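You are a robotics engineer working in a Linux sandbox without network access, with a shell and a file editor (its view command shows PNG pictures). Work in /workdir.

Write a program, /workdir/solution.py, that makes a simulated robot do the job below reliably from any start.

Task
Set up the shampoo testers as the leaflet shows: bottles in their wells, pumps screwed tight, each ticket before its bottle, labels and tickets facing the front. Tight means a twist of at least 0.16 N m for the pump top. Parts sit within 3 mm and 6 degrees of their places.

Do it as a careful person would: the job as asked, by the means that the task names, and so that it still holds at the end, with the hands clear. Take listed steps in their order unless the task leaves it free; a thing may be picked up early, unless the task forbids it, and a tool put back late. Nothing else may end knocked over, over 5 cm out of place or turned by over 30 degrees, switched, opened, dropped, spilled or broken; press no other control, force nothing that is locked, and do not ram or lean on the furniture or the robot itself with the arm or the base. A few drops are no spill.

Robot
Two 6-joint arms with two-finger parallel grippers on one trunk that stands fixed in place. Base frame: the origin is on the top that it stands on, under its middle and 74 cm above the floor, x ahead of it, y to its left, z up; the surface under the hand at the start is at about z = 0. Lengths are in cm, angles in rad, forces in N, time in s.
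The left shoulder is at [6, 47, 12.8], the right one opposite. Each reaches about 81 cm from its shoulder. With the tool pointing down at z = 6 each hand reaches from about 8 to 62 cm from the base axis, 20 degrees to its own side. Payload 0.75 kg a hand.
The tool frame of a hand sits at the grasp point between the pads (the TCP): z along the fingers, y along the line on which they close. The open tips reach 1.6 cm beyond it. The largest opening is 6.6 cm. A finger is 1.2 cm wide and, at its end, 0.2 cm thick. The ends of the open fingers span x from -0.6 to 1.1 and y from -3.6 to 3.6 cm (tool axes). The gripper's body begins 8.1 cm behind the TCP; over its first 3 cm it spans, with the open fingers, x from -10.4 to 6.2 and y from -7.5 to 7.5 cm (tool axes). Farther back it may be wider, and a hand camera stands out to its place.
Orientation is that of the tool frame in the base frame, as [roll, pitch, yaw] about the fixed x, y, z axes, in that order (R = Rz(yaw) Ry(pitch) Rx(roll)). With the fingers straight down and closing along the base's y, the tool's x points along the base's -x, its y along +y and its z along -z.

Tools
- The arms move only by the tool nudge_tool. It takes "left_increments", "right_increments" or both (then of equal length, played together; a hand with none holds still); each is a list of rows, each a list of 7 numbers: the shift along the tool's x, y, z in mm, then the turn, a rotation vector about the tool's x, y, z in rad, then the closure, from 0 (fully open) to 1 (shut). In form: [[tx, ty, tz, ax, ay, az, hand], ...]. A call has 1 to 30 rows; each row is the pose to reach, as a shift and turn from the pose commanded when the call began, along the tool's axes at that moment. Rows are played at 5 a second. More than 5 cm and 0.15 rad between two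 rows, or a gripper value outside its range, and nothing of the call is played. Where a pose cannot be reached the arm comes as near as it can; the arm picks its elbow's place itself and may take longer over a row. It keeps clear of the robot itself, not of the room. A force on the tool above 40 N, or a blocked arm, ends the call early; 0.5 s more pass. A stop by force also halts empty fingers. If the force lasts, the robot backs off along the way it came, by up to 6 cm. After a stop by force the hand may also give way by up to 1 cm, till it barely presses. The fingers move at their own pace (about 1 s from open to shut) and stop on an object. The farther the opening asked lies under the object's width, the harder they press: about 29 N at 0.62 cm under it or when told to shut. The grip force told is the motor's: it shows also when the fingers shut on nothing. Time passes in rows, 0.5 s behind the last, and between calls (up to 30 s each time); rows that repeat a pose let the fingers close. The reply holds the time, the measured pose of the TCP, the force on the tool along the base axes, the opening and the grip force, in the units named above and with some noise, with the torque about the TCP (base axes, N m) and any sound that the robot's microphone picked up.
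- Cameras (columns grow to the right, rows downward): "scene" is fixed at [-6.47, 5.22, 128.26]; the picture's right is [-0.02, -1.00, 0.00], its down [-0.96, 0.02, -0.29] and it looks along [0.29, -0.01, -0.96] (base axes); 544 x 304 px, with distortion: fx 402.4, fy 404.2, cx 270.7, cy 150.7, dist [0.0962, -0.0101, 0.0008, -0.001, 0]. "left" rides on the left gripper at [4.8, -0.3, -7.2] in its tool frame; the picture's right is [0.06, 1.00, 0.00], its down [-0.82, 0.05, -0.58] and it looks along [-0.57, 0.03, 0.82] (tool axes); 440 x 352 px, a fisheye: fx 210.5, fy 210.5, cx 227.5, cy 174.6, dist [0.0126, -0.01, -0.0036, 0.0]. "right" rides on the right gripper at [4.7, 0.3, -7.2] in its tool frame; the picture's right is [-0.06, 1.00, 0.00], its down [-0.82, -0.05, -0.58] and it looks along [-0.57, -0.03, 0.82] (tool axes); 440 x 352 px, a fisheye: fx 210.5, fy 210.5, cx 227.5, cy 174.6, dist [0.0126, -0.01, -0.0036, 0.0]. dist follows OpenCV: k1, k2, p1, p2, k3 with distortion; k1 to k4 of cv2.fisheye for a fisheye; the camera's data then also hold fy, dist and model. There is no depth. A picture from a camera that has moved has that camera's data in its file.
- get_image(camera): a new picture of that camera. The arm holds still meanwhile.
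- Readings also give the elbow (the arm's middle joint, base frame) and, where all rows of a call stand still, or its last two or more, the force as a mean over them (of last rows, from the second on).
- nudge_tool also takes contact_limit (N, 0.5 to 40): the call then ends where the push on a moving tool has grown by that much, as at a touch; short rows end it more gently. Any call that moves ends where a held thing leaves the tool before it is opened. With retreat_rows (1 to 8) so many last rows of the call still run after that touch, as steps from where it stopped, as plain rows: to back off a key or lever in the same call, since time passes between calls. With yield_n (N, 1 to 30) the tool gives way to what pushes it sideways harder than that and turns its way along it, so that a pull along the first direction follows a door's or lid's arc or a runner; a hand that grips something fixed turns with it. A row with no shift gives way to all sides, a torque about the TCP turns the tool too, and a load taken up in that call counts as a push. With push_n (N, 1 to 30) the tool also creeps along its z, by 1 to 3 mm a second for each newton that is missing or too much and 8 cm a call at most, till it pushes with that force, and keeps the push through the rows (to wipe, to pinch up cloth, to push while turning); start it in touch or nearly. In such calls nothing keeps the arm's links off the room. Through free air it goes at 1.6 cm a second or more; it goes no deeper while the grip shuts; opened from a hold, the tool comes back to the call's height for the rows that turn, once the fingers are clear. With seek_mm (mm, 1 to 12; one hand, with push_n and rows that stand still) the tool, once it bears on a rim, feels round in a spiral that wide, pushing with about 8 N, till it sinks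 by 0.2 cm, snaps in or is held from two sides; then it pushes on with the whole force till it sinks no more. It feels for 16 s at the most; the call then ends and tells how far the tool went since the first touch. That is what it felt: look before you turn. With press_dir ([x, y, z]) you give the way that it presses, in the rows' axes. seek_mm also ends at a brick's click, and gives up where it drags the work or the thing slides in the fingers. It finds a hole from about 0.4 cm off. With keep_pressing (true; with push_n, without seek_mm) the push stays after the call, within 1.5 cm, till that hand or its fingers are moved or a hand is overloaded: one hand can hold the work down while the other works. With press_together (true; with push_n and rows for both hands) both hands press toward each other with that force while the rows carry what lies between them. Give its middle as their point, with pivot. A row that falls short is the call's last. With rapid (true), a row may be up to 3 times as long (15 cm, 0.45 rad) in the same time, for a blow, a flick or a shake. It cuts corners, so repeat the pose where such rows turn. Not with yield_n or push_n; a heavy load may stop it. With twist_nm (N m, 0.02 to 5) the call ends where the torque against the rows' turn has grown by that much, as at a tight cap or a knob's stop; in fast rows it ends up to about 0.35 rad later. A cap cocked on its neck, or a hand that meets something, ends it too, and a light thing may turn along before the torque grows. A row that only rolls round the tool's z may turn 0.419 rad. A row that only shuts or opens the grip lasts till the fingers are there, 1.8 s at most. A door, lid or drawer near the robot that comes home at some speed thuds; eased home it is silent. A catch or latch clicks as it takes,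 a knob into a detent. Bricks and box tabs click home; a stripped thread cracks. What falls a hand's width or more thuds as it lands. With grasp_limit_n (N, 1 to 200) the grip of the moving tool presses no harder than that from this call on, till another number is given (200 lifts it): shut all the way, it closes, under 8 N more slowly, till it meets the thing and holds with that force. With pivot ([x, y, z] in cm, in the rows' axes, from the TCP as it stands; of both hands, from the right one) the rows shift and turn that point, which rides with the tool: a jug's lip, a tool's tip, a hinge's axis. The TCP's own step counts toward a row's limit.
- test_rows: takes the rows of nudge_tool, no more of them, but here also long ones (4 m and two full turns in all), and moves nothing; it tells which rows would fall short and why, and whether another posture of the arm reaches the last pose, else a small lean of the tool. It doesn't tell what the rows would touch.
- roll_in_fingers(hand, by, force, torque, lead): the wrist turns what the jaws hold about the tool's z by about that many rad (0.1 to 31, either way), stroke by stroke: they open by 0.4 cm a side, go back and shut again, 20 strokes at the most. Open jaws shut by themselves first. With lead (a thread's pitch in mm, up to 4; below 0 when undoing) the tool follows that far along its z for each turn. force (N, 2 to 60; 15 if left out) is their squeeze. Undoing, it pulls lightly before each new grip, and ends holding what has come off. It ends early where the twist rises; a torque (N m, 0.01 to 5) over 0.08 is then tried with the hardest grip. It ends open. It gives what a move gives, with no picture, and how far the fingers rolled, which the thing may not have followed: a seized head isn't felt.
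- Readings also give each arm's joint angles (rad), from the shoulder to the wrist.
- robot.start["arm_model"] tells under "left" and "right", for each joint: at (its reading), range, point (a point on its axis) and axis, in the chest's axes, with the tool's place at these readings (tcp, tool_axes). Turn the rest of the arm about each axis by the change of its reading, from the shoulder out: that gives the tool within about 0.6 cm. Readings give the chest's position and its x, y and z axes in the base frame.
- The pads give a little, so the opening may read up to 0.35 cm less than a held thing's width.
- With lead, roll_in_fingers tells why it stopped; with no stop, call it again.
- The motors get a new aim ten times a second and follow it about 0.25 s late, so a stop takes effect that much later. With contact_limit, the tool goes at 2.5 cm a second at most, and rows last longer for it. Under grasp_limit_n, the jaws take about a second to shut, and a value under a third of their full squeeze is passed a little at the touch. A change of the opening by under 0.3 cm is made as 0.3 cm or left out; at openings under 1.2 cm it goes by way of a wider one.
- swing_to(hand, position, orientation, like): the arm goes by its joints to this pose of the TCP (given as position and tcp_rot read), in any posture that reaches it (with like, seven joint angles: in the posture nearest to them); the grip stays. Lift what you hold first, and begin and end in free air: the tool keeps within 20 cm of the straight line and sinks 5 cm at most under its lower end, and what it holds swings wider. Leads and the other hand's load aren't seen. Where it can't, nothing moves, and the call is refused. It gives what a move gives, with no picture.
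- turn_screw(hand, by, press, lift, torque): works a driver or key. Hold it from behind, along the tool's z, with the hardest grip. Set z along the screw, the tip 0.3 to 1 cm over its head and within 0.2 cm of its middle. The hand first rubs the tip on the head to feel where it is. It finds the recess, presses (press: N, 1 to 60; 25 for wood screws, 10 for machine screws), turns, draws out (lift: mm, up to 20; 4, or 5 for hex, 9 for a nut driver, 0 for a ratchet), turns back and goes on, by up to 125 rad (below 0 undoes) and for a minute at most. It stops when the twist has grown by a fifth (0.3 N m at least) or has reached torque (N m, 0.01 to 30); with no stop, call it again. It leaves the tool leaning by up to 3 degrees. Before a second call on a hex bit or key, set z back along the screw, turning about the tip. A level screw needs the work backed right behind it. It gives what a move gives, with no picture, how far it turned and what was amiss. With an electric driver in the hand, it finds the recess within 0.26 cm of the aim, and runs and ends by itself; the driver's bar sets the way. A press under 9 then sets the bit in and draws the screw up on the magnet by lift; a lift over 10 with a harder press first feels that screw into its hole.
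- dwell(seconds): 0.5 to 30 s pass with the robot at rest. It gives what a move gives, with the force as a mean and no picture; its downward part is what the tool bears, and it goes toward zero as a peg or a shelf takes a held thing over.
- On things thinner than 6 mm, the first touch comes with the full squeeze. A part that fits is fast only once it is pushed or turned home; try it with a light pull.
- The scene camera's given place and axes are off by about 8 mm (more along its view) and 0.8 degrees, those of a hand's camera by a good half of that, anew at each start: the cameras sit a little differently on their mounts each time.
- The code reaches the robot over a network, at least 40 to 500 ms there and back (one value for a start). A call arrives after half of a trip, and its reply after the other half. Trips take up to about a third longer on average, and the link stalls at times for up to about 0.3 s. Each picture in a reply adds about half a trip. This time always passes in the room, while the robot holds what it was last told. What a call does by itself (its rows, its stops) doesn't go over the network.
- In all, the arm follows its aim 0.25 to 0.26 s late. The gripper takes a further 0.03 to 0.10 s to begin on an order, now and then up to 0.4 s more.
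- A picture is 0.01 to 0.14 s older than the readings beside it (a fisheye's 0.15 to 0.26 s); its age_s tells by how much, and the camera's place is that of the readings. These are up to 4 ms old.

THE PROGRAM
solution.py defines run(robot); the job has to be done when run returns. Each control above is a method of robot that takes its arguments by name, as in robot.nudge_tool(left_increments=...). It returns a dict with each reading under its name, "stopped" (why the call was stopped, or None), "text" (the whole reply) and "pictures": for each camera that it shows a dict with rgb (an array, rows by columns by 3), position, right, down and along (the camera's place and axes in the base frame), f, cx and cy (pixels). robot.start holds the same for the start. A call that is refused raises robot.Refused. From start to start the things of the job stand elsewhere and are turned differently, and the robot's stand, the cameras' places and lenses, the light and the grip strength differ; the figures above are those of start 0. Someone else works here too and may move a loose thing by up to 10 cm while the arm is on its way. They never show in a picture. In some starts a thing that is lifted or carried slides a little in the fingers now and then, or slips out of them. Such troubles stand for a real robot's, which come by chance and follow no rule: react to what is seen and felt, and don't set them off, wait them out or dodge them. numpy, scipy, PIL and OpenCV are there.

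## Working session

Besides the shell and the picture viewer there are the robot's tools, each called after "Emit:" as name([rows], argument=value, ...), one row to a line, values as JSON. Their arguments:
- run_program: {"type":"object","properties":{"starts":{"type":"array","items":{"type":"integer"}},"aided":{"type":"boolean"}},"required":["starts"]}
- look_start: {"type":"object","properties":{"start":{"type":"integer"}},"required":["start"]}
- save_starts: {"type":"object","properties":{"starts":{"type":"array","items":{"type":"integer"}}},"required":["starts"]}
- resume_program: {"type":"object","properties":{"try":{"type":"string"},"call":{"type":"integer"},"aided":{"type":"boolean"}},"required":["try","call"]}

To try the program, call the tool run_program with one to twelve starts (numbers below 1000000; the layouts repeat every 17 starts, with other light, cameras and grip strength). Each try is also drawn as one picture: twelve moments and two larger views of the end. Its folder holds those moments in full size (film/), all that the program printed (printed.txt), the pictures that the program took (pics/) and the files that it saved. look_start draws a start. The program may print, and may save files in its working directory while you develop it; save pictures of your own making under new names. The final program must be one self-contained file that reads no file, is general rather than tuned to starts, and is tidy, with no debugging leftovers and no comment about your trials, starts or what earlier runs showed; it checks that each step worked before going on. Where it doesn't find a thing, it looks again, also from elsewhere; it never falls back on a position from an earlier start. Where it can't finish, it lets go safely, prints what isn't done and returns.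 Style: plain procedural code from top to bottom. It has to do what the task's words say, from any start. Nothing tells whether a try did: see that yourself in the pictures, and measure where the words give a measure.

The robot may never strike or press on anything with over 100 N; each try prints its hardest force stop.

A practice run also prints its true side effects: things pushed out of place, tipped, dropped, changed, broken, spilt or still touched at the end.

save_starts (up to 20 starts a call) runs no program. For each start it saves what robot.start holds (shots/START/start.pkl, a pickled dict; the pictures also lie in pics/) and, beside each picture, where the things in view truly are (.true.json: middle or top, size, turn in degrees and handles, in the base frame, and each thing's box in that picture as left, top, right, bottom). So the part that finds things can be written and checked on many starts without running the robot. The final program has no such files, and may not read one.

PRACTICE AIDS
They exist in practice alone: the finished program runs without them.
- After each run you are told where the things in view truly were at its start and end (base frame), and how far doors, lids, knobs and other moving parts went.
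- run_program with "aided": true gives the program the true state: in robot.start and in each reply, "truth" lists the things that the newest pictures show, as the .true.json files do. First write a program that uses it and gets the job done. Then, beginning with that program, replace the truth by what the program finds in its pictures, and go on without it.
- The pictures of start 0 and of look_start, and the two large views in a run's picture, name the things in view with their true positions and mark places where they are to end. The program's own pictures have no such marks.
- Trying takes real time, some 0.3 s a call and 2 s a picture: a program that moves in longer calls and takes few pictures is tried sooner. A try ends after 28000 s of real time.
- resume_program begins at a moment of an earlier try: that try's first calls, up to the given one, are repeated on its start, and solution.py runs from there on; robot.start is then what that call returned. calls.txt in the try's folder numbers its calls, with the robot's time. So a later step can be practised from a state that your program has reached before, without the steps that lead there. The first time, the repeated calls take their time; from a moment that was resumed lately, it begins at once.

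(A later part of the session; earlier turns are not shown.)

```bash
cd /workdir && cat /tmp/bash_jobs.1000/0798a0ab3f08/stdout | tail -30; cat build.py; python build.py; sed -n 1,330p final.py
```

```text
    a,b,V,tr=pickle.load(open(f'tmp/found{st}.pkl','rb')); nodes.clear(); nodes.update(a); belief.clear(); belief.update(b,failed=[])
    for s in MIRROR: nodes[s+' arm']['offsets']*=0
    for n in things():
        if 'pump' in n and nodes[n]['kind']!='pump': turn_node(n,pump_roll(place(n))+np.pi/2-rad(107),'pump')
        elif 'bottle' in n or 'ticket' in n: nodes[n]['kind']=n
    return V,tr
def brief(x):
    if x is None: return 'NONE'
    G=x['grasp']['T']; return f"{x['side'][0]}{np.degrees(np.arccos(-G[2,2])):.0f}w{x['grasp']['width']:.1f}c{x['cost']:.1f}"+('' if x['final'] else '>')
def follow(name,support,goals,early=False):
    out=[]
    for _ in range(4):
        plan=plan_move(name,support,goals)
        if early and plan and plan['final']: break
        out.append(brief(plan))
        if not plan: break
        add_node(name,plan['to'],spread(.1,1),plan['support'],nodes[name]['kind'])
        if plan['final']: break
    return ''.join(out) or '-'
if __name__=='__main__':
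  for st in eval(sys.argv[1]):
    restore(st); t=time.time(); out=[]
    for k,p in enumerate(PUMPS): out.append(follow(p,'stand',turned(shift((k-1)*9.5,WELL_Y,WELL_FLOOR+SEATED),15),True))
    out.append('B')
    for k,h in enumerate(HUES): out.append(follow(h+' bottle','stand',[shift((k-1)*9.5,WELL_Y,WELL_FLOOR)]))
    out.append('P')
    for h,p in zip(HUES,PUMPS): out.append(follow(p,h+' bottle',turned(shift(z=SEATED),15)))
    out.append('T')
    for k,h in enumerate(HUES): out.append(follow(h+' ticket','stand',[shift((k-1)*9.5,SLOT_Y,SLOT_FLOOR)]))
    print(st-17,' '.join(out),round(time.time()-t),flush=True)
import glob,re
head='''"""Sets up the shampoo testers: bottles into their wells, pumps screwed on, tickets into their slots.

Every thing is found by matching its shape to the pictures, and is looked at again before it is
gripped, while it is put in and afterwards. Lengths are in cm, angles in rad unless named degrees.
"""
'''
text=head+''.join(open(f).read() for f in sorted(glob.glob('/workdir/src/*.py')))
text=re.sub(r"^ *belief(\['(plain|tc|tq|pq|nz|lf|ff)'\] =|\.setdefault\('pq').*\n",'',text,flags=re.M)
open('/workdir/final.py','w').write(text); print(len(text.split('\n')),'lines, widest',max(map(len,text.split('\n'))))
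2364 lines, widest 112
"""Sets up the shampoo testers: bottles into their wells, pumps screwed on, tickets into their slots.

Every thing is found by matching its shape to the pictures, and is looked at again before it is
gripped, while it is put in and afterwards. Lengths are in cm, angles in rad unless named degrees.
"""
from itertools import islice, permutations, product, takewhile

import cv2
import numpy as np
from scipy.spatial.transform import Rotation

inv = np.linalg.inv
norm = np.linalg.norm
rad = np.radians


# ---------------------------------------------------------------- poses

def rx(a):
    c, s = np.cos(a), np.sin(a)
    return np.array([[1, 0, 0], [0, c, -s], [0, s, c]])


def ry(a):
    c, s = np.cos(a), np.sin(a)
    return np.array([[c, 0, s], [0, 1, 0], [-s, 0, c]])


def rz(a):
    c, s = np.cos(a), np.sin(a)
    return np.array([[c, -s, 0], [s, c, 0], [0, 0, 1]])


def pose(R=np.eye(3), p=(0, 0, 0)):
    T = np.eye(4)
    T[:3, :3], T[:3, 3] = R, p
    return T


def shift(x=0, y=0, z=0):
    return pose(p=(x, y, z))


def flat_pose(x, y, yaw, z=0):
    return pose(rz(yaw), (x, y, z))


def apply(T, points):
    return np.asarray(points, float) @ T[:3, :3].T + T[:3, 3]


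def turn(vector):
    return cv2.Rodrigues(np.asarray(vector, float))[0]


def turn_of(R):
    return Rotation.from_matrix(R[:3, :3]).as_rotvec()


def yaw_of(T):
    return np.arctan2(T[1, 0], T[0, 0])


def wrap(a):
    return (a + np.pi) % (2 * np.pi) - np.pi


def unit(v):
    return v / (norm(v, axis=-1, keepdims=True) + 1e-12)


def step_pose(v):
    """The pose for six numbers: a shift and a rotation vector."""
    return pose(turn(v[3:]), v[:3])


def pose_step(T):
    return np.r_[T[:3, 3], turn_of(T)]


def adjoint(T):
    """Turns a small step in the frame T into one in the base frame."""
    A = np.zeros((6, 6))
    A[:3, :3] = A[3:, 3:] = T[:3, :3]
    A[:3, 3:] = np.cross(T[:3, 3], T[:3, :3].T).T
    return A


def between(A, B, s):
    return pose(A[:3, :3] @ turn(s * turn_of(A[:3, :3].T @ B[:3, :3])),
                A[:3, 3] + s * (B[:3, 3] - A[:3, 3]))


def apart(A, B):
    """Distance and angle between two poses."""
    cos = (np.trace(A[:3, :3].T @ B[:3, :3]) - 1) / 2
    return norm(A[:3, 3] - B[:3, 3]), np.arccos(np.clip(cos, -1, 1))


# ---------------------------------------------------------------- shapes (cm)
# A shape is a set of convex solids and of outlines marked on their faces. Each edge carries
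# the change of colour that is met on crossing it inwards. The front of a thing is its -y.

LIGHTER = np.ones(3) / 3
DARKER = -LIGHTER
WHITER = LIGHTER + [1, 0, -1]
HUES = {'fig': np.array([.4, -1, .6]), 'olive': np.array([-.2, 1, -.8]),
        'almond': np.array([.8, 0, -.8])}

STAND_TOP, WELL_PITCH, WELL_Y, SLOT_Y = 3.4, 9.5, 1.75, -4.65
WELL_FLOOR, SLOT_FLOOR = 0.8, 1.6
BOTTLE_TOP, TICKET_TOP, COLLAR_RADIUS, TUBE_TIP = 10.6, 5.2, 1.58, -8.2
REST_PITCH, REST_FLOOR = 7.5, 0.5


def ring(hx, hy, r, z, x=0, y=0, n=6):
    """Corners of a level rectangle of these half sizes, rounded with the radius r."""
    angle = (np.arange(4)[:, None] + (np.arange(n) + .5) / n).ravel() * np.pi / 2
    sx, sy = np.repeat([1, -1, -1, 1], n), np.repeat([1, 1, -1, -1], n)
    return np.c_[x + sx * (hx - r) + r * np.cos(angle), y + sy * (hy - r) + r * np.sin(angle),
                 np.full(4 * n, z)]


def circle(r, z, x=0, y=0):
    return ring(r, r, r, z, x, y)


def rectangle(hx, hy, z, x=0, y=0):
    return ring(hx, hy, 0, z, x, y, 1)


def edge_samples(a, b, face1, face2, inward, contrast, marked, spacing):
    length = norm(b - a, axis=1)
    count = np.maximum(1, np.round(length / spacing)).astype(int)
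    i = np.repeat(np.arange(len(a)), count)
    along = (np.arange(len(i)) - (np.cumsum(count) - count)[i] + .5) / count[i]
    return dict(point=a[i] + (b - a)[i] * along[:, None], tangent=unit(b - a)[i],
                face1=face1[i], face2=face2[i], inward=inward[i], length=(length / count)[i],
                contrast=np.tile(contrast, (len(i), 1)), marked=np.full(len(i), marked))


def solid(rings, contrast, T=np.eye(4), spacing=0.3):
    """A convex solid through a stack of rings."""
    def rows(*arrays):
        return np.concatenate([a.reshape(-1, 3) for a in arrays])

    V = apply(T, np.array(rings))
    W = np.roll(V, -1, 1)
    sides = unit(np.cross(W[1:] - V[:-1], V[1:] - W[:-1]))
    cap = np.tile(T[:3, 2], (1, V.shape[1], 1))
    faces = np.concatenate([-cap, sides, cap])
    face1, face2 = rows(faces[:-1], np.roll(sides, 1, 1)), rows(faces[1:], sides)
    normals = rows(sides, -T[:3, 2], T[:3, 2])
    corners = rows(np.array(rings))
    low, high = corners.min(0), corners.max(0)
    rounding = (high[:2].sum() - corners[:, :2].sum(1).max()) / (2 - np.sqrt(2))
    return dict(edges=edge_samples(rows(V, V[:-1]), rows(W, V[1:]), face1, face2,
                                   -unit(face1 + face2), contrast, False, spacing),
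                planes=np.c_[normals, (rows(V) @ normals.T).max(0)],
                box=(T @ shift(*(low + high) / 2), (high - low) / 2, rounding))


def block(hx, hy, bottom, top, contrast, x=0, y=0, spacing=0.4):
    return solid([rectangle(hx, hy, z, x, y) for z in (bottom, top)], contrast, spacing=spacing)


def marking(outline, contrast, T=np.eye(4), spacing=0.3):
    """An outline on a face, such as the rim of a hole or of a label."""
    V = apply(T, outline)
    W = np.roll(V, -1, 0)
    face = np.tile(T[:3, 2], (len(V), 1))
    return dict(edges=edge_samples(V, W, face, face, unit(np.cross(face, W - V)), contrast,
                                   True, spacing))


def rim(r, z, inward):
    """The end of a round part, which shows wherever the part's side does."""
    V = circle(r, z)
    W = np.roll(V, -1, 0)
    face = unit((V + W) * [1, 1, 0])
    return dict(edges=edge_samples(V, W, face, face, np.tile([0, 0, inward], (len(V), 1)), LIGHTER,
                                   True, .3))


def shape(parts):
    out = {key: np.concatenate([p['edges'][key] for p in parts]) for key in parts[0]['edges']}
    out['solids'] = [p['planes'] for p in parts if 'planes' in p]
    out['boxes'] = [p['box'] for p in parts if 'box' in p]
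    out['middle'] = (out['point'].min(0) + out['point'].max(0)) / 2
    out['radius'] = norm(out['point'] - out['middle'], axis=1).max()
    return out


def front_face(y):
    return pose(rx(np.pi / 2), (0, y, 0))


LEAFLET_FACE = pose(rx(rad(62)), (0, -9.65, 0))


def make_shapes():
    places = (-1, 0, 1)
    shapes = {
        'stand': shape(
            [block(14.5, 6.2, 0, STAND_TOP, DARKER)]
            + [marking(rectangle(2.36, 2.36, STAND_TOP, k * WELL_PITCH, WELL_Y), DARKER)
               for k in places]
            + [marking(rectangle(3.16, .24, STAND_TOP, k * WELL_PITCH, SLOT_Y), DARKER)
               for k in places]),
        'rest': shape([block(12, 1.97, 0, 2.2, HUES['almond'])]),
        'holder': shape(
            [block(4, 11.4, 0, .4, WHITER), block(2.2, 11.4, 9.4, 9.8, WHITER)]
            + [block(2.2, .2, .4, 9.4, WHITER, y=y) for y in (-11.2, 11.2)]
            + [marking(circle(.6, 9.8, y=k * 7.55), DARKER) for k in places]),
        'leaflet': shape([solid([rectangle(21, 15, z, y=15) for z in (-.2, 0)], WHITER,
                                LEAFLET_FACE, spacing=1)])}
    shapes['leaflet']['boxes'] += [(shift(0, 2.7, 6), np.array([21, 7, 6]), 0)]
    axis = [solid([circle(.13, TUBE_TIP), circle(.22, -8.05), circle(.22, -1.9)], WHITER),
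            solid([circle(.22, -2.05), circle(.36, -1.89), circle(.48, -1.6), circle(.48, .05)], WHITER),
            solid([circle(COLLAR_RADIUS, 0), circle(COLLAR_RADIUS, 1.8), circle(1.48, 1.9)], WHITER),
            solid([circle(1.15, 2.24), circle(1.15, 3.13), circle(.95, 3.3)], WHITER)]
    nozzle = [solid([ring(.33, .33, .15, z, n=3) for z in (1, 2.9)], WHITER,
                    pose(rx(np.pi / 2), (0, 0, 2.9)))]
    details = [marking(circle(1.15, 0), DARKER, pose(rx(np.pi))), rim(COLLAR_RADIUS, 0, 1),
               rim(1.56, 1.86, -1), rim(1.15, 2.24, 1)]
    shapes.update({'pump': shape(axis + nozzle + details), 'pump axis': shape(axis),
                   'nozzle': shape(nozzle)})
    for name, hue in HUES.items():
        bottle = [solid([ring(2.1, 2.1, 1, 0), ring(2.21, 2.21, 1.1, .25),
                         ring(2.21, 2.21, 1.1, 8.5), ring(2.11, 2.11, 1, 8.75),
                         ring(1.24, 1.24, 1.19, 9.65)], hue),
                  solid([circle(1.05, 9.4), circle(1.05, BOTTLE_TOP)], hue),
                  marking(circle(.78, BOTTLE_TOP), DARKER),
                  marking(rectangle(1.43, 2.71, 0, y=5.81), -hue, front_face(-2.22))]
        ticket = [block(3, .15, 0, TICKET_TOP, hue, spacing=.2),
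                  *[marking([[x, -.15, TICKET_TOP], [x, .15, TICKET_TOP]], LIGHTER) for x in (-3, 3)],
                  marking(rectangle(2.35, 1.03, 0, y=3.48), -hue, front_face(-.16))]
        shapes[name + ' bottle'], shapes[name + ' body'] = shape(bottle), shape(bottle[:-1])
        shapes[name + ' ticket'], shapes[name + ' card'] = shape(ticket), shape(ticket[:-1])
    return shapes


SHAPES = make_shapes()


# ---------------------------------------------------------------- the arms' geometry
# Joints: waist, shoulder, elbow, forearm roll, wrist pitch, wrist roll. The left arm mirrors
# the right one. Only postures with the elbow up and a positive wrist pitch are used.

MIRROR = {'left': -1, 'right': 1}
OTHER = {'left': 'right', 'right': 'left'}
SHOULDER = {'left': np.array([6, 47, 12.8]), 'right': np.array([6, -47, 12.8])}
UPPER_ARM, FOREARM, WRIST_TO_TCP, ELBOW_KINK = 30.594, 30.0, 19.98, 0.1974
JOINT_LOW = np.array([-1.0, -1.35, 0.38, -2.75, 0.22, -2.8])
JOINT_HIGH = np.array([2.2, 1.15, 2.9, 2.75, 2.1, 2.8])
FULL_OPENING = 6.6
DOWN = ry(np.pi)

# A finger from tip to root: z, half width along x, thickness along y.
FINGER = np.array([[1.6, .55, .25], [-1, 1.35, 1.3], [-4.3, 2.7, 2.45], [-5.6, 2.7, 2.6],
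                   [-8, 2, 2.6]])
# Spheres (x, y, z, radius) that fill a finger, and the rest of the hand.
FINGER_SPHERES = np.array([[s * x, y, z, r] for s in (-1, 1) for x, y, z, r in [
    (.4, .12, 1.45, .17), (.48, .25, .85, .28), (.55, .42, .15, .42), (.68, .62, -.8, .62),
    (.95, .85, -2, .85), (1.3, 1.15, -3.5, 1.12), (1.5, 1.35, -5.2, 1.28), (.9, 1.4, -7, 1.3)]])
HAND_SPHERES = np.array(
    [[x, y, -9.1, 1.5] for x in (-.8, .8) for y in np.linspace(-6.3, 6.3, 7)]
    + [[5.2, 0, -7.7, 1.3], [3.3, 0, -8.7, .8], [-1, 0, -11.5, 3.5], [-6, 0, -12.5, 2],
       [-10.4, 0, -11.7, 3.3], [0, 0, -15.5, 4.8], [0, 0, -20, 5.2]])


def links(side, q):
    """The tool's pose, the joints' axes and a point on each axis."""
    m = MIRROR[side]
    waist = rz(m * q[0])
    elbow = SHOULDER[side] + UPPER_ARM * waist @ ry(q[1] + ELBOW_KINK)[:, 2]
    forearm = waist @ ry(q[1] + q[2])
    wrist = elbow + FOREARM * forearm[:, 2]
    rolled = forearm @ rz(m * q[3])
    R = rolled @ ry(q[4]) @ rz(m * q[5])
    axes = np.array([[0, 0, m], waist[:, 1], waist[:, 1], m * forearm[:, 2], rolled[:, 1],
                     m * R[:, 2]])
    points = np.array([SHOULDER[side], SHOULDER[side], elbow, wrist, wrist, wrist])
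    return pose(R, wrist + WRIST_TO_TCP * R[:, 2]), axes, points


def forward(side, q):
    return links(side, q)[0]


def inverse(side, T):
    """The joint angles for a pose of the tool; not-a-number where it is out of reach."""
    m = MIRROR[side]
    wrist = T[:3, 3] - WRIST_TO_TCP * T[:3, 2] - SHOULDER[side]
    cos = (wrist @ wrist - UPPER_ARM ** 2 - FOREARM ** 2) / (2 * UPPER_ARM * FOREARM)
    if abs(cos) > 1:
        return np.full(6, np.nan)
    bend, waist = np.arccos(cos), np.arctan2(wrist[1], wrist[0])
    lean = (np.arctan2(np.hypot(wrist[0], wrist[1]), wrist[2])
            - np.arctan2(FOREARM * np.sin(bend), UPPER_ARM + FOREARM * cos))
    M = (rz(waist) @ ry(lean + bend)).T @ T[:3, :3]
    return np.array([m * waist, lean - ELBOW_KINK, bend + ELBOW_KINK,
                     m * np.arctan2(M[1, 2], M[0, 2]), np.arccos(np.clip(M[2, 2], -1, 1)),
                     m * np.arctan2(M[2, 1], -M[2, 0])])


def joint_room(q):
    """How far the nearest joint is from the end of its range; below 0 if out of reach."""
    return -1 if np.isnan(q[0]) else np.minimum(q - JOINT_LOW, JOINT_HIGH - q).min()


def hand_spheres(T, opening):
    """Spheres that fill the fingers and the rest of the hand, in this order."""
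    finger = FINGER_SPHERES + [0, opening / 2, 0, 0]
    hand = np.concatenate([finger, finger * [1, -1, 1, 1], HAND_SPHERES])
    hand[:, :3] = apply(T, hand[:, :3])
    return hand


def arm_spheres(side, q, opening):
    T, _, points = links(side, q)
    along = np.arange(5)[:, None] / 5
    arm = np.concatenate([points[k] + along * (points[k + 1] - points[k]) for k in (2, 1)])
    radii = [6.5, 5, 3.5, 3.5, 4, 7, 4, 4, 4, 4.5]
    return np.concatenate([hand_spheres(T, opening), np.column_stack([arm, radii])])


# ---------------------------------------------------------------- what the robot believes
# Hands, cameras and things form a tree of poses, kept up to date by one Kalman filter. It also
# learns how far the joints' readings and the cameras' mounts are off.
```

```bash
cd /workdir && sed -n 330,760p final.py
```

```text
# learns how far the joints' readings and the cameras' mounts are off.

nodes = {}
belief = {}
FIXED = 1e-4


def spread(shift_cm, turn_deg):
    """A covariance from standard deviations, given as one value or one for each axis."""
    return np.diag(np.r_[np.ones(3) * shift_cm, np.ones(3) * rad(turn_deg)] ** 2)


def loose_on_top(name_or_pose, shift_cm, turn_deg):
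    """The covariance, in its own frame, of a thing that may slide and turn on a level top."""
    T = place(name_or_pose) if isinstance(name_or_pose, str) else name_or_pose
    A = adjoint(pose(T[:3, :3].T))
    return A @ spread((shift_cm, shift_cm, FIXED), (FIXED, FIXED, turn_deg)) @ A.T


def add_node(name, T, covariance, parent=None, kind=None):
    if name not in nodes:
        first = len(belief['P'])
        belief['P'] = np.pad(belief['P'], (0, 6))
        nodes[name] = dict(slot=slice(first, first + 6))
    node, P = nodes[name], belief['P']
    node.update(T=T, parent=parent, kind=kind)
    P[node['slot']], P[:, node['slot']] = 0, 0
    P[node['slot'], node['slot']] = covariance


def forget(name):
    if name in nodes:
        nodes[name]['kind'] = None


def things():
    return [name for name, node in nodes.items() if node['kind']]


def true_joints(side):
    node = nodes[side + ' arm']
    return node['read'] + node['offsets']


def place(name):
    """The pose in the base frame."""
    if name is None:
        return np.eye(4)
    node = nodes[name]
    if 'offsets' in node:
        return forward(node['side'], true_joints(node['side']))
    return place(node['parent']) @ node['T']


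def relative(name, to):
    return inv(place(to)) @ place(name)


def sensitivity(name):
    """How the pose in the base frame follows each number of the filter."""
    if name is None:
        return np.zeros((6, len(belief['P'])))
    node = nodes[name]
    S = sensitivity(node['parent'])
    if 'offsets' in node:
        _, axes, points = links(node['side'], true_joints(node['side']))
        S[:, node['slot']] = np.c_[np.cross(points, axes), axes].T
    else:
        S[:, node['slot']] = adjoint(place(name))
    return S


def relative_sensitivity(name, to):
    return inv(adjoint(place(name))) @ (sensitivity(name) - sensitivity(to))


def uncertainty(name, to=None):
    B = relative_sensitivity(name, to)
    return B @ belief['P'] @ B.T + 1e-12 * np.eye(6)


def loosen(name, covariance):
    slot = nodes[name]['slot']
    belief['P'][slot, slot] += covariance


def attach(name, parent, covariance):
    """From now on the thing moves with this parent."""
    node, F = nodes[name], np.eye(len(belief['P']))
    F[node['slot']] = relative_sensitivity(name, parent)
    node.update(T=relative(name, parent), parent=parent)
    belief['P'] = F @ belief['P'] @ F.T
    loosen(name, covariance)


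def accept(name, to, T, covariance):
    """Takes in a better pose T of one node in the frame of another, with its covariance."""
    B, before = relative_sensitivity(name, to), uncertainty(name, to)
    gain = belief['P'] @ B.T @ inv(before)
    for _ in range(3):
        change = gain @ pose_step(inv(relative(name, to)) @ T)
        for node in nodes.values():
            if 'offsets' in node:
                node['offsets'] = node['offsets'] + change[node['slot']]
            else:
                node['T'] = node['T'] @ step_pose(change[node['slot']])
    P = belief['P'] - gain @ (before - covariance) @ gain.T
    belief['P'] = (P + P.T) / 2


HAND_PLAY = spread(0.05, 0.12)


def reading(reply, side):
    R = Rotation.from_euler('xyz', reply[side + '_tcp_rot']).as_matrix()
    return pose(R, reply[side + '_position'])


def take_readings(reply):
    """Notes where the hands are now; a hand's own small play is new after a longer move."""
    belief['reply'] = reply
    for side in MIRROR:
        arm, hand, P = nodes[side + ' arm'], nodes[side], belief['P']
        before = place(side)
        joints = inverse(side, reading(reply, side))
        if np.isnan(joints[0]):
            joints = np.delete(reply[side + '_joint angles'], 2)
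        arm.update(read=joints, opening=reply[side + '_opening'])
        distance, angle = apart(before, place(side))
        keep = 0.95 * np.exp(-distance / 8 - angle / 0.4)
        hand['T'] = step_pose(keep * pose_step(hand['T']))
        P[hand['slot']] *= keep
        P[:, hand['slot']] *= keep
        loosen(side, (1 - keep ** 2) * HAND_PLAY)


def camera_pose(picture):
    axes = np.array([picture['right'], picture['down'], picture['along']]).T
    return pose(Rotation.from_matrix(axes).as_matrix(), picture['position'])


def begin_belief(start):
    nodes.clear()
    belief.update(P=np.zeros((0, 0)), clutter=[], failed=[], screwed={}, tight=set(),
                  random=np.random.default_rng(0))
    add_node('scene camera', camera_pose(start['pictures']['scene']), spread((.8, .8, 1.5), .8))
    for side in MIRROR:
        add_node(side + ' arm', None, np.diag(rad([.8, .5, .6, 2.2, 1.8, 2.6]) ** 2))
        nodes[side + ' arm'].update(side=side, offsets=np.zeros(6),
                                    read=np.delete(start[side + '_joint angles'], 2))
        add_node(side, np.eye(4), HAND_PLAY, side + ' arm')
        mount = inv(reading(start, side)) @ camera_pose(start['pictures'][side])
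        add_node(side + ' camera', mount, spread((.3, .3, .7), .4), side)
    take_readings(start)


# ---------------------------------------------------------------- matching shapes to pictures

def project(view, X):
    """Pixels of points that are given in the camera's frame."""
    x, y, z, k = X[..., 0], X[..., 1], X[..., 2], view['dist']
    if view['model'] == 'fisheye':
        r = np.hypot(x, y) + 1e-9
        t = np.arctan2(r, z)
        s = np.minimum(t, 1.5) ** 2
        scale = t * (1 + s * (k[0] + s * (k[1] + s * (k[2] + s * k[3])))) / r
        u, v = x * scale, y * scale
    else:
        a, b = x / np.maximum(z, 1e-3), y / np.maximum(z, 1e-3)
        s = np.minimum(a * a + b * b, 2)
        scale = 1 + s * (k[0] + s * (k[1] + s * k[4]))
        u = a * scale + 2 * k[2] * a * b + k[3] * (s + 2 * a * a)
        v = b * scale + k[2] * (s + 2 * b * b) + 2 * k[3] * a * b
    uv = np.stack([view['cx'] + view['f'] * u, view['cy'] + view['fy'] * v], -1)
    return np.clip(uv, -2000, 2000).astype(np.float32)


def pixels(view, points):
    return project(view, apply(inv(view['pose']), points))


def sample(image, uv, how=cv2.INTER_LINEAR):
    if uv.ndim == 2:
        return sample(image, uv[None], how)[0]
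    return cv2.remap(image, uv.astype(np.float32), None, how)


def free_pixels(view, camera):
    """Marks the pixels that show neither the lens's rim nor the robot."""
    mask = np.ones(view['rgb'].shape[:2], np.uint8)
    if view['model'] == 'fisheye':
        rows, columns = np.indices(mask.shape)
        mask[np.hypot(columns - view['cx'], rows - view['cy']) > 1.08 * view['f']] = 0
    for side in MIRROR:
        opening = nodes[side + ' arm']['opening']
        if side == camera:
            z = np.linspace(FINGER[0, 0], FINGER[-1, 0], 25)
            width, depth = (np.interp(-z, -FINGER[:, 0], FINGER[:, k]) for k in (1, 2))
            for sign in (-1, 1):
                corners = np.array([np.c_[s * width, sign * (opening / 2 + t * depth), z]
                                    for s in (-1, 1) for t in (0, 1)])
                uv = pixels(view, apply(place(side), corners)).astype(np.int32)
                for k in range(len(z) - 1):
                    cv2.fillConvexPoly(mask, cv2.convexHull(uv[:, k:k + 2].reshape(-1, 2)), 0)
        else:
            for sphere in arm_spheres(side, true_joints(side), opening):
                X = apply(inv(view['pose']), sphere[:3])
                if X[2] > 3:
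                    size = 1.15 * view['f'] * sphere[3] / norm(X)
                    cv2.circle(mask, tuple(project(view, X).astype(int)), int(size + 1), 0, -1)
    return cv2.erode(mask, np.ones((7, 7), np.uint8), borderValue=0)


TOP_SAMPLES = np.array([[x, y, 0] for x in range(4, 54) for y in range(-42, 42)])


def make_view(picture, camera):
    """A picture made ready for matching: the top's colour is scaled to (1, 1, 1)."""
    view = dict(picture, camera=camera, pose=place(camera + ' camera'), reply=belief['reply'])
    view['mask'] = free_pixels(view, camera)
    image = picture['rgb'].astype(np.float32)
    uv = pixels(view, TOP_SAMPLES)
    seen = sample(image, uv)[sample(view['mask'], uv, cv2.INTER_NEAREST) > 0]
    if len(seen) < 100:
        seen = image[view['mask'] > 0]
    bright = seen[seen.mean(1) >= np.percentile(seen.mean(1), 30)] + 1
    cast = np.median(bright / bright.mean(1, keepdims=True), 0)
    view['image'] = cv2.GaussianBlur(image / cast / np.median(bright.mean(1)), (0, 0), 0.7)
    soft = cv2.GaussianBlur(view['image'], (0, 0), 1.3)
    weight = (view['mask'] / 8 / (soft.mean(2) + .25))[..., None].astype(np.float32)
    view['slopes'] = [cv2.Sobel(soft, -1, *axis) * weight for axis in ((1, 0), (0, 1))]
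    return view


def blocked(eye, points, kind, T):
    """Which lines of sight from the eye to the points pass through this thing."""
    form, back = SHAPES[kind], inv(T)
    eye, points = apply(back, eye), apply(back, points)
    rays = unit(points - eye)
    near = np.flatnonzero(norm(np.cross(form['middle'] - eye, rays), axis=1) < form['radius'])
    hit = np.zeros(len(points), bool)
    for planes in form['solids'] if len(near) else []:
        a = planes[:, :3] @ eye - planes[:, 3] + .02
        b = points[near] @ planes[:, :3].T - planes[:, 3] + .02
        t = a / np.where(a == b, 1e-9, a - b)
        enters = np.where((a > 0) & (b <= 0), t, 0).max(1)
        leaves = np.where((a <= 0) & (b > 0), t, 1).min(1)
        hit[near] |= (enters < leaves) & ~((a > 0) & (b > 0)).any(1)
    return hit


def visible_edges(view, kind, T, others):
    """The samples of the thing's outline and markings that this view should show."""
    form, eye = SHAPES[kind], view['pose'][:3, 3]
    to_eye = apply(inv(T), eye) - form['point']
    sight = unit(to_eye)
    facing1, facing2 = (sight * form['face1']).sum(1), (sight * form['face2']).sum(1)
    grazing = np.minimum(norm(to_eye, axis=1) / 130, .2)
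    i = np.flatnonzero(np.where(form['marked'], facing1 > grazing, facing1 * facing2 < 0))
    if len(i):
        i = i[sample(view['mask'], pixels(view, apply(T, form['point'][i])), cv2.INTER_NEAREST) > 0]
    outline = ~form['marked'][i, None]
    beside = form['point'][i] - outline * (.03 * form['inward'][i] + 40 * sight[i])
    i = i[~blocked(eye, apply(T, beside), kind, T)]
    for other in others:
        i = i[~blocked(eye, apply(T, form['point'][i]), *other)]
    return i


def edge_geometry(view, kind, T, i):
    """Pixels, inward normals, weights and Jacobians (for a step in the thing's frame)."""
    form, A = SHAPES[kind], inv(view['pose']) @ T
    points = form['point'][i]
    uv = project(view, apply(A, points))
    G = np.stack([project(view, apply(A, points + d)) - uv for d in np.eye(3) / 50], -1) * 50
    tangent = np.einsum('nij,nj->ni', G, form['tangent'][i])
    weight = np.minimum(norm(tangent, axis=1) * form['length'][i], 4) / 4
    normal = unit(tangent)[:, ::-1] * [-1, 1]
    normal *= np.sign(np.einsum('ni,nij,nj->n', normal, G, form['inward'][i]))[:, None]
    pull = np.einsum('ni,nij->nj', normal, G)
    return uv, normal, weight, np.c_[pull, np.cross(points, pull)]


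def edge_strength(slope, contrast, lenient):
    """The expected change of colour counts in full, any other by the share lenient."""
    expected = (slope * contrast).sum(-1)
    if not lenient:
        return expected
    tint = slope - slope.mean(-1, keepdims=True)
    return np.maximum(expected, lenient * (abs(slope.mean(-1)) + norm(tint, axis=-1)))


def find_edges(view, uv, normal, contrast, reach, lenient):
    """Offsets along the normals to the likeliest edges, and how clear those are (0 to 1)."""
    step = 0.5
    offsets = np.arange(-reach - 1, reach + 1.01, step)
    line = uv[:, None] + normal[:, None] * offsets[:, None]
    sideways = (normal[:, ::-1] * [-1, 1])[:, None]
    profile = sum(sample(view['image'], line + k * sideways) for k in (-1.5, 0, 1.5)) / 3
    slope = edge_strength((profile[:, 2:] - profile[:, :-2]) / (2 * step), contrast[:, None], lenient)
    peak = ((slope[:, 1:-1] >= slope[:, :-2]) & (slope[:, 1:-1] > slope[:, 2:])
            & (sample(view['mask'], line[:, 2:-2], cv2.INTER_NEAREST) > 0))
    strength = peak * np.maximum(slope[:, 1:-1], 0) / (profile.mean(2)[:, 2:-2] + .25)
    offsets = offsets[2:-2]
    j = (strength / (strength + .06) * np.exp(-.8 * (offsets / reach) ** 2)).argmax(1)
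    k = np.arange(len(j))
    a, b, c = slope[k, j], slope[k, j + 1], slope[k, j + 2]
    fraction = np.clip(.5 * (a - c) / np.minimum(a - 2 * b + c, -1e-9), -.5, .5)
    return offsets[j] + step * fraction, strength[k, j] ** 2 / (strength[k, j] ** 2 + .02 ** 2)


def edge_scores(views, kind, T, others, steps, lenient=0):
    """How well the edges fit for each of these steps away from the pose T."""
    form, total = SHAPES[kind], np.zeros(len(steps))
    turns = Rotation.from_rotvec(steps[:, 3:]).as_matrix()
    for view in views:
        i = visible_edges(view, kind, T, others)
        i = i[::1 + len(i) // 160]
        if len(i):
            _, normal, weight, _ = edge_geometry(view, kind, T, i)
            moved = form['point'][i] @ turns.transpose(0, 2, 1) + steps[:, None, :3]
            uv = project(view, apply(inv(view['pose']) @ T, moved))
            slope = sum(sample(view['slopes'][k], uv) * np.float32(normal[:, k, None]) for k in (0, 1))
            response = edge_strength(slope, np.float32(form['contrast'][i]), lenient)
            total += response / (abs(response) + .04) @ weight
    return total


def search_widely(views, kind, T, covariance, others, tries, lenient):
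    """The best of many steps drawn from the uncertainty, narrowed down round by round."""
    random = np.random.default_rng(0)
    values, vectors = np.linalg.eigh(covariance)
    root = vectors * np.sqrt(np.maximum(values, 0))
    best = np.zeros((1, 6))
    for scale in (1.2, .5, .25, .12, .06):
        draws = np.repeat(best, tries // len(best), 0)
        draws = np.r_[best, draws + scale * random.normal(size=draws.shape)]
        scores = edge_scores(views, kind, T, others, draws @ root.T, lenient)
        ranked = draws[np.argsort(.004 * abs(scores).max() * (draws ** 2).sum(1) - scores)]
        best = ranked[:1]
        for draw in ranked[:300]:
            if len(best) < 6 and norm(best - draw, axis=1).min() > .8:
                best = np.r_[best, [draw]]
        tries = max(tries // 2, 180)
    return best @ root.T


def facing(eye, T):
    """The cosine under which a ticket's face is seen."""
    return abs(unit(eye - apply(T, [0, 0, 3])) @ T[:3, 1])


def least_error(views, kind, T):
    """What a match cannot tell: seen edge-on, a ticket does not show how it sits in its plane."""
    if kind.split()[-1] in ('ticket', 'card') and all(facing(v['pose'][:3, 3], T) < .2 for v in views):
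        return spread((3, .03, 3), (.3, 45, .15))
    return spread(.03, .15)


def refine(views, kind, T, covariance, others, change, lenient):
    """Draws the edges to those in the pictures, beginning with this step away from T."""
    floor = least_error(views, kind, T)
    for reach in (4, 3, 2, 2):
        found, guess = [], T @ step_pose(change)
        for view in views:
            i = visible_edges(view, kind, guess, others)
            if len(i):
                uv, normal, weight, J = edge_geometry(view, kind, guess, i)
                found.append((J, weight) + find_edges(view, uv, normal, SHAPES[kind]['contrast'][i],
                                                      reach, lenient))
        if not found:
            return dict(quality=0, amount=0, merit=0)
        J, weight, offset, clear = (np.concatenate(column) for column in zip(*found))
        target = offset + J @ change
        for _ in range(4):
            w = weight * clear / (1 + ((target - J @ change) / (reach / 4)) ** 2)
            H = J.T @ (J * w[:, None])
            damp = np.eye(6) - H @ inv(H + inv(floor))
            after = inv(inv(covariance) + damp @ H)
            change = after @ damp @ (J.T @ (w * target))
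    hits = (weight * clear) @ (abs(target - J @ change) < 1)
    return dict(T=T @ step_pose(change), covariance=(after + after.T) / 2,
                quality=hits / weight.sum(), amount=weight.sum(),
                merit=hits / (weight.sum() + 15) - .003 * change @ inv(covariance) @ change)


def match(views, kind, T, covariance, others=(), lenient=0, candidates=1):
    """Fits a thing's pose to the views, given a guess and its covariance.

    Returns the pose, its covariance, the share of the edges that were found and their amount."""
    covariance = covariance + 1e-10 * np.eye(6)
    doubt, shown = 0, []
    for view in views:
        i = visible_edges(view, kind, T, others)
        if len(i) >= 8:
            J = edge_geometry(view, kind, T, i)[3]
            doubt = max(doubt, np.sqrt(np.einsum('ni,ij,nj->n', J, covariance, J).mean()))
            shown.append(view)
    changes = np.zeros((1, 6))
    if doubt > 1.5:
        tries = int(np.clip(200 * doubt, 400, 2400) * np.sqrt(candidates))
        changes = search_widely(shown, kind, T, covariance, others, tries, lenient)[:candidates]
    return max((refine(shown, kind, T, covariance, others, change, lenient) for change in changes),
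               key=lambda fit: fit['merit'])


def surroundings(but=()):
    return [(nodes[name]['kind'], place(name)) for name in things() if name not in but]


def track(view, name, least=0.5, slack=None):
    """Matches a known thing in a new view and learns from it if it is there. Returns the fit.

    If it fits poorly, it may have moved by as much as the covariance slack allows."""
    camera = view['camera'] + ' camera'
    view['pose'] = place(camera)
    kind, T, others = nodes[name]['kind'], place(name), surroundings([name])
    parent = nodes[name]['parent']
    lenient = .6 * (parent == 'rest' if 'ticket' in name else parent is not None or 'pump' in name)
    fit = match([view], kind, T, uncertainty(name, camera), others, lenient, 3)
    if slack is not None and fit['quality'] < .85 and fit['amount'] >= 12:
        moved = match([view], kind, T, uncertainty(name, camera) + slack, others, lenient, 6)
        if moved['merit'] > fit['merit'] + .08 and moved['quality'] > least:
            loosen(name, slack)
            fit = moved
    fit['good'] = fit['quality'] >= least and fit['amount'] >= 12
    if fit['good']:
        accept(name, camera, inv(view['pose']) @ fit['T'], fit['covariance'])
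        view['pose'] = place(camera)
    return fit
```

```bash
cd /workdir && sed -n 760,1116p final.py
```

```text
# ---------------------------------------------------------------- free room and paths
# A path is a list of joint vectors. Obstacles are boxes with rounded upright edges.

ROBOT_BOXES = [(shift(*centre), np.array([r, r, height]), r) for centre, r, height in [
    ((0, 0, 0), 4.5, 120), ((0, 0, 0), 5.5, 5), ((6, 47, 0), 11, 2.5), ((6, -47, 0), 11, 2.5),
    ((6, 47, 0), 7, 8), ((6, -47, 0), 7, 8)]]
PARKED = {side: pose(DOWN, (20, -45 * MIRROR[side], 27)) for side in MIRROR}


def room_of(boxes):
    frames, half, rounding = (np.array(column) for column in zip(*boxes))
    half[:, :2] -= rounding[:, None]
    return dict(back=inv(frames)[:, :3], half=half, rounding=rounding)


OWN_BASE = {side: room_of([(shift(*SHOULDER[side][:2]), [8.6, 8.6, 4.6], 8.6)]) for side in MIRROR}


def boxes_of(names):
    return [(place(name) @ local, half, r) for name in names
            for local, half, r in SHAPES[nodes[name]['kind']]['boxes']]


def obstacles(side, but=(), other_parked=True):
    """All that this arm could meet, but for the named things and what it holds itself."""
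    boxes = ROBOT_BOXES + belief['clutter'] + boxes_of(
        name for name in things() if name not in but and nodes[name]['parent'] != side)
    other = OTHER[side]
    if other_parked:
        arm = arm_spheres(other, inverse(other, PARKED[other]), FULL_OPENING)[-14:]
    else:
        arm = arm_spheres(other, true_joints(other), nodes[other + ' arm']['opening'])
    return dict(room_of(boxes), arm=arm)


def gaps(spheres, room):
    """The distance of each sphere from the nearest box."""
    local = room['back'][:, :, :3] @ spheres[:, :3].T + room['back'][:, :, 3:]
    x, y, z = (abs(local) - room['half'][:, :, None]).transpose(1, 0, 2)
    across = (np.hypot(np.maximum(x, 0), np.maximum(y, 0)) + np.minimum(np.maximum(x, y), 0)
              - room['rounding'][:, None])
    distance = (np.hypot(np.maximum(across, 0), np.maximum(z, 0))
                + np.minimum(np.maximum(across, z), 0))
    return distance.min(0) - spheres[:, 3]


FILLINGS = {
    'pump': np.array([[0, 0, z, .2] for z in np.linspace(TUBE_TIP + .2, -2, 8)]
                     + [[0, 0, -1, .46], [0, 0, .9, 1.55], [0, 0, 2.4, 1.15], [0, -2.6, 2.9, .35]]),
    'bottle': np.array([[x, y, z, 1] for x in (-1.16, 1.16) for y in (-1.16, 1.16)
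                        for z in (1, 2.7, 4.4, 6, 7.6)] + [[0, 0, 9.4, 1.1]]),
    'ticket': np.array([[x, 0, z, .15] for x in np.linspace(-2.85, 2.85, 7)
                        for z in np.linspace(.15, 5.05, 6)])}


def family(name):
    return next(word for word in FILLINGS if word in name)


def filling(name, T):
    """Spheres that fill a part in this pose."""
    spheres = FILLINGS[family(name)]
    return np.c_[apply(T, spheres[:, :3]), spheres[:, 3]]


def load_of(side):
    return next((name for name in things() if nodes[name]['parent'] == side), None)


def load_spheres(side):
    """The held thing's spheres in the tool's frame, or None."""
    name = load_of(side)
    return filling(name, nodes[name]['T']) if name else None


def sphere_gap(A, B):
    return (norm(A[:, None, :3] - B[:, :3], axis=2) - A[:, 3:] - B[:, 3]).min()


def clearance(side, q, opening, room, load=None):
    """The least gap round the arm. Fingertips and load may come close to the top."""
    spheres, tips = arm_spheres(side, q, opening), 2 * len(FINGER_SPHERES)
    least = min(gaps(spheres[:-10], OWN_BASE[side]).min() - 4.3,
                sphere_gap(spheres[:-10], spheres[-5:] * [1, 1, 1, 0]) - 6.2)
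    spheres = np.delete(spheres, -5, 0)
    spheres[tips:, 3] += 0.4
    low = spheres[:, 2] - spheres[:, 3]
    least = min(least, 5 * low[:tips].min(), low[tips:].min(), sphere_gap(spheres, room['arm']) - 4)
    if load is not None:
        load = np.c_[apply(forward(side, q), load[:, :3]), load[:, 3]]
        least = min(least, (load[:, 2] - load[:, 3]).min() + 1)
        spheres = np.r_[spheres, load]
    return min(gaps(spheres, room).min(), least)


def within_range(path):
    """No joint gets out of its range, or farther out of it than it begins."""
    return min(joint_room(q) for q in path) >= min(0, joint_room(path[0]) - .01)


def path_is_clear(side, path, opening, room, load, margin):
    """The margin is eased at an end of the path that lies nearer than that to something."""
    if not within_range(path):
        return False
    ends = [clearance(side, path[k], opening, room, load) for k in (0, -1)]
    lowest = min(forward(side, path[k])[2, 3] for k in (0, -1)) - .5
    for k in np.random.default_rng(0).permutation(len(path)):
        need = min(margin, ends[0] - .15 + .12 * k, ends[1] - .15 + .12 * (len(path) - 1 - k))
        if (clearance(side, path[k], opening, room, load) < need
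                or forward(side, path[k])[2, 3] < min(lowest, 15)):
            return False
    return True


def joint_line(*postures):
    path = [postures[0]]
    for a, b in zip(postures, postures[1:]):
        path += list(np.linspace(a, b, 2 + int(abs((b - a) * [1, 1, .8, .5, .5, .3]).max() / .03)))[1:]
    return path


def straight(side, A, B):
    distance, angle = apart(A, B)
    return [inverse(side, between(A, B, s))
            for s in np.linspace(0, 1, 2 + int(max(distance / 1.2, angle / .08)))]


def is_smooth(path):
    path = np.array(path)
    return not np.isnan(path).any() and abs(np.diff(path, axis=0)).max() < .5


def level_carry(side, A, B, long_way):
    """A path on which the tool turns about the vertical alone, so that a load stays upright."""
    angle = yaw_of(B @ inv(A))
    angle -= long_way * 2 * np.pi * np.sign(angle)
    end = pose(rz(angle) @ A[:3, :3], B[:3, 3])
    count = 2 + int(max(norm(B[:3, 3] - A[:3, 3]) / 1.5, abs(angle) / .08))
    return [inverse(side, pose(between(end, B, s)[:3, :3] @ end[:3, :3].T @ rz(s * angle) @ A[:3, :3],
                               A[:3, 3] + s * (B[:3, 3] - A[:3, 3])))
            for s in np.linspace(0, 1, count)]


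def ways_out(side, q, rises):
    """Paths that lead away from a posture: up, back and up, or first sideways with these rises."""
    T = forward(side, q)
    inward = unit((SHOULDER[side] - T[:3, 3]) * [1, 1, 0])
    moves = [(T, height) for height in (4, 9, 15, 21)]
    if T[2, 2] > -.97:
        moves += [(T @ shift(z=-7), height) for height in (0, 7)]
    moves += [(shift(*rz(way) @ [7, 0, rise]) @ T, 15.5 - rise)
              for rise in rises for way in rad(np.arange(0, 360, 45))]
    paths = [[q]]
    for corner, height in moves:
        for lean in (0, .3, .7, 1.2):
            path = straight(side, T, corner)[:-1] + straight(
                side, corner, shift(*height * (lean * inward + [0, 0, 1])) @ corner)[1:]
            if is_smooth(path) and within_range(path):
                paths.append(path)
                break
    return paths


def find_path(side, a, b, opening, room, load, upright, cramped=False):
    """A clear path between two postures, or None."""
    def crossings(p, q):
        if upright:
            return [level_carry(side, forward(side, p), forward(side, q), way) for way in (0, 1)]
        high = np.r_[(p[0] + q[0]) / 2, -.1, 1.45, 0, 1.5, (p[5] + q[5]) / 2]
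        drawn_in = [np.r_[end[0], -.5, 1.6, 0, 1.2, end[5]] for end in (p, q)]
        return [joint_line(p, *vias, q) for vias in ([], [high], drawn_in)]

    rises = (0, 4, 10) if cramped else (1.5,) * int(load is not None and forward(side, a)[2, 3] < 7)
    pairs = sorted(product(ways_out(side, a, rises), ways_out(side, b, ())),
                   key=lambda pair: len(pair[0]) + len(pair[1]))
    for margin in (1.5, .75) if load is None else (2.5, 1.5, .75):
        for up, down in pairs:
            for across in crossings(up[-1], down[-1]):
                path = up[:-1] + across + down[-2::-1]
                if is_smooth(path) and path_is_clear(side, path, opening, room, load, margin):
                    return path
    return None


# ---------------------------------------------------------------- moving the arms
# The joints are soft: each command is set off by the expected sag, and by the friction against
# the way in which a joint is driven. Friction and a bias are learnt from where the arm rests.

SAG = np.array([0, 3.2, 2.5, 20, 14, 0]) / 1000
FRICTION = np.array([4, 11, 9, 2.5, 3, 5.5]) / 1000
hands = {}


def begin_hands(start):
    for side in MIRROR:
        hands[side] = dict(command=reading(start, side), closure=0, way=np.zeros(6),
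                           bias=np.zeros(6), friction=FRICTION, emptied=False)


def sag(side, q):
    T, axes, points = links(side, q)
    weights = [((points[1] + points[2]) / 2, .8, 2), (.55 * points[2] + .45 * points[3], .75, 4),
               (points[3] + 7 * T[:3, 2], .75, 6)]
    return SAG * sum(mass * .098 * (np.cross(centre - points, [0, 0, -1]) * axes).sum(1)
                     * (np.arange(6) < joints) for centre, mass, joints in weights)


def command_for(side, q):
    hand = hands[side]
    return forward(side, q - nodes[side + ' arm']['offsets'] - sag(side, q)
                   + hand['friction'] * hand['way'] + hand['bias'])


def note(reply):
    take_readings(reply)
    return reply


def send(robot, side, commands, **options):
    """Plays these commanded poses as rows, with more rows between those that lie far apart."""
    hand, waiting = hands[side], list(commands)
    while waiting:
        back, rows = inv(hand['command']), []
        while waiting and len(rows) < 30:
            distance, angle = apart(hand['command'], waiting[0])
            if distance > 4.8 or angle > .145:
                waiting.insert(0, between(hand['command'], waiting[0], .5))
            else:
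                hand['command'] = waiting.pop(0)
                step = pose_step(back @ hand['command'])
                rows.append([*(10 * step[:3]).tolist(), *step[3:].tolist(), hand['closure']])
        reply = note(robot.nudge_tool(**{side + '_increments': rows}, **options))
        if reply['stopped']:
            hand['emptied'] |= 'left the tool' in reply['stopped']
            get_in_step(robot, side)
            break
    return reply


def timed(side, path, speed):
    """Spreads a path over rows, starting and ending gently. The speed is in cm a row."""
    poses = [forward(side, q) for q in path]
    lengths = [max(distance, 32 * angle, 20 * abs(b - a).max(), 1e-6) for a, b, (distance, angle)
               in zip(path, path[1:], map(apart, poses, poses[1:]))]
    along = np.r_[0, np.cumsum(lengths)]
    count = int(np.ceil(along[-1] / speed)) + (2 if along[-1] > speed / 2 else 0)
    pace = np.minimum(np.minimum(np.arange(count) + 1, count - np.arange(count)), 3) if count > 4 \
        else np.ones(count)
    marks = np.cumsum(pace) / pace.sum() * along[-1]
    return np.array([np.interp(marks, along, column) for column in np.array(path).T]).T


def play(robot, side, path, speed=3, driven=1, **options):
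    hand, commands, last = hands[side], [], path[0]
    for q in timed(side, path, speed):
        hand['way'] = driven * np.where(abs(q - last) > 3e-4, np.sign(q - last), hand['way'])
        commands.append(command_for(side, q))
        last = q
    return send(robot, side, commands + commands[-1:] * 2, **options)


def joints_for(side, T):
    return inverse(side, T @ inv(nodes[side]['T']))


def settle(robot, side, T, tolerance=.12, tries=4):
    """Corrects the pose of a hand in free air. Returns how far off it is left.

    Only the joints that matter are driven; the others rest in the middle of their friction."""
    hand = hands[side]
    for attempt in range(tries + 1):
        now, H = true_joints(side), place(side)
        miss = np.r_[(T - H)[:3, 3], 8 * turn_of(T[:3, :3] @ H[:3, :3].T)]
        if norm(miss) < tolerance or attempt == tries:
            return norm(miss)
        _, axes, points = links(side, now)
        J = np.c_[np.cross(axes, H[:3, 3] - points), 8 * axes].T
        step = np.linalg.solve(J.T @ J + 9 * np.eye(6), J.T @ miss)
        step *= abs(step) * norm(J, axis=0) > .25 * norm(miss)
        hand['way'] = np.sign(step)
        send(robot, side, [command_for(side, now + step)] * 3)
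        short = np.clip(now + step - true_joints(side), -.008, .008)
        hand['friction'] = np.clip(hand['friction'] + .35 * short * hand['way'], FRICTION / 2,
                                   2 * FRICTION)
        hand['bias'] = np.clip(hand['bias'] + .35 * short, -.012, .012)


def get_in_step(robot, side):
    """Makes the commanded pose known again; the hand stays where it is."""
    hand = hands[side]
    hand.update(way=np.zeros(6), bias=np.zeros(6))
    for T in (command_for(side, true_joints(side)), reading(belief['reply'], side)):
        hand['command'] = T
        angles = Rotation.from_matrix(T[:3, :3]).as_euler('xyz')
        try:
            note(robot.swing_to(hand=side, position=T[:3, 3].tolist(), orientation=angles.tolist(),
                                like=list(belief['reply'][side + '_joint angles'])))
            return
        except robot.Refused:
            continue


def relax(robot, side):
    """Takes the strain off a hand that presses on something."""
    play(robot, side, [true_joints(side)] * 2, driven=0)


def set_opening(robot, side, opening, **options):
    hands[side].update(closure=float(np.clip(1 - opening / FULL_OPENING, 0, 1)), emptied=False)
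    return send(robot, side, [hands[side]['command']] * 2, **options)


def slide(robot, side, T, speed=1.5):
    """Moves the hand in a straight line, as far as the joints allow."""
    now = true_joints(side)
    path = straight(side, forward(side, now), T @ inv(nodes[side]['T']))[1:]
    allowed = takewhile(lambda q: joint_room(q) > -.13 and abs(q - now).max() < 2, path)
    play(robot, side, [now, now, *allowed], speed)


def reach(robot, side, T, tolerance):
    """Moves the hand a short way and corrects its pose. Tells whether nothing was in the way."""
    slide(robot, side, T, 1)
    if apart(place(side), T)[0] < 1.3 and settle(robot, side, T, tolerance, 5) < .5:
        return True
    get_in_step(robot, side)
    return False


def go_to(robot, side, T, upright=False, speed=3):
    """Moves the hand to a pose on a clear path. Tells whether it got there."""
    goal = joints_for(side, T)
    if joint_room(goal) < 0:
        return False
    task = (side, true_joints(side), goal, nodes[side + ' arm']['opening'],
            obstacles(side, other_parked=False), load_spheres(side), upright)
    path = find_path(*task) or find_path(*task, cramped=True)
    hands[side]['bias'] = np.zeros(6)
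    if path is None or play(robot, side, path, speed)['stopped']:
        return False
    if apart(place(side), T)[0] > 1.2:
        get_in_step(robot, side)
    return True


def park(robot, side):
    return (apart(place(side), PARKED[side])[0] < 4
            or go_to(robot, side, PARKED[side], speed=4))


def travel(robot, side, T, **options):
    """Only one arm is out at a time."""
    return park(robot, OTHER[side]) and go_to(robot, side, T, **options)
```

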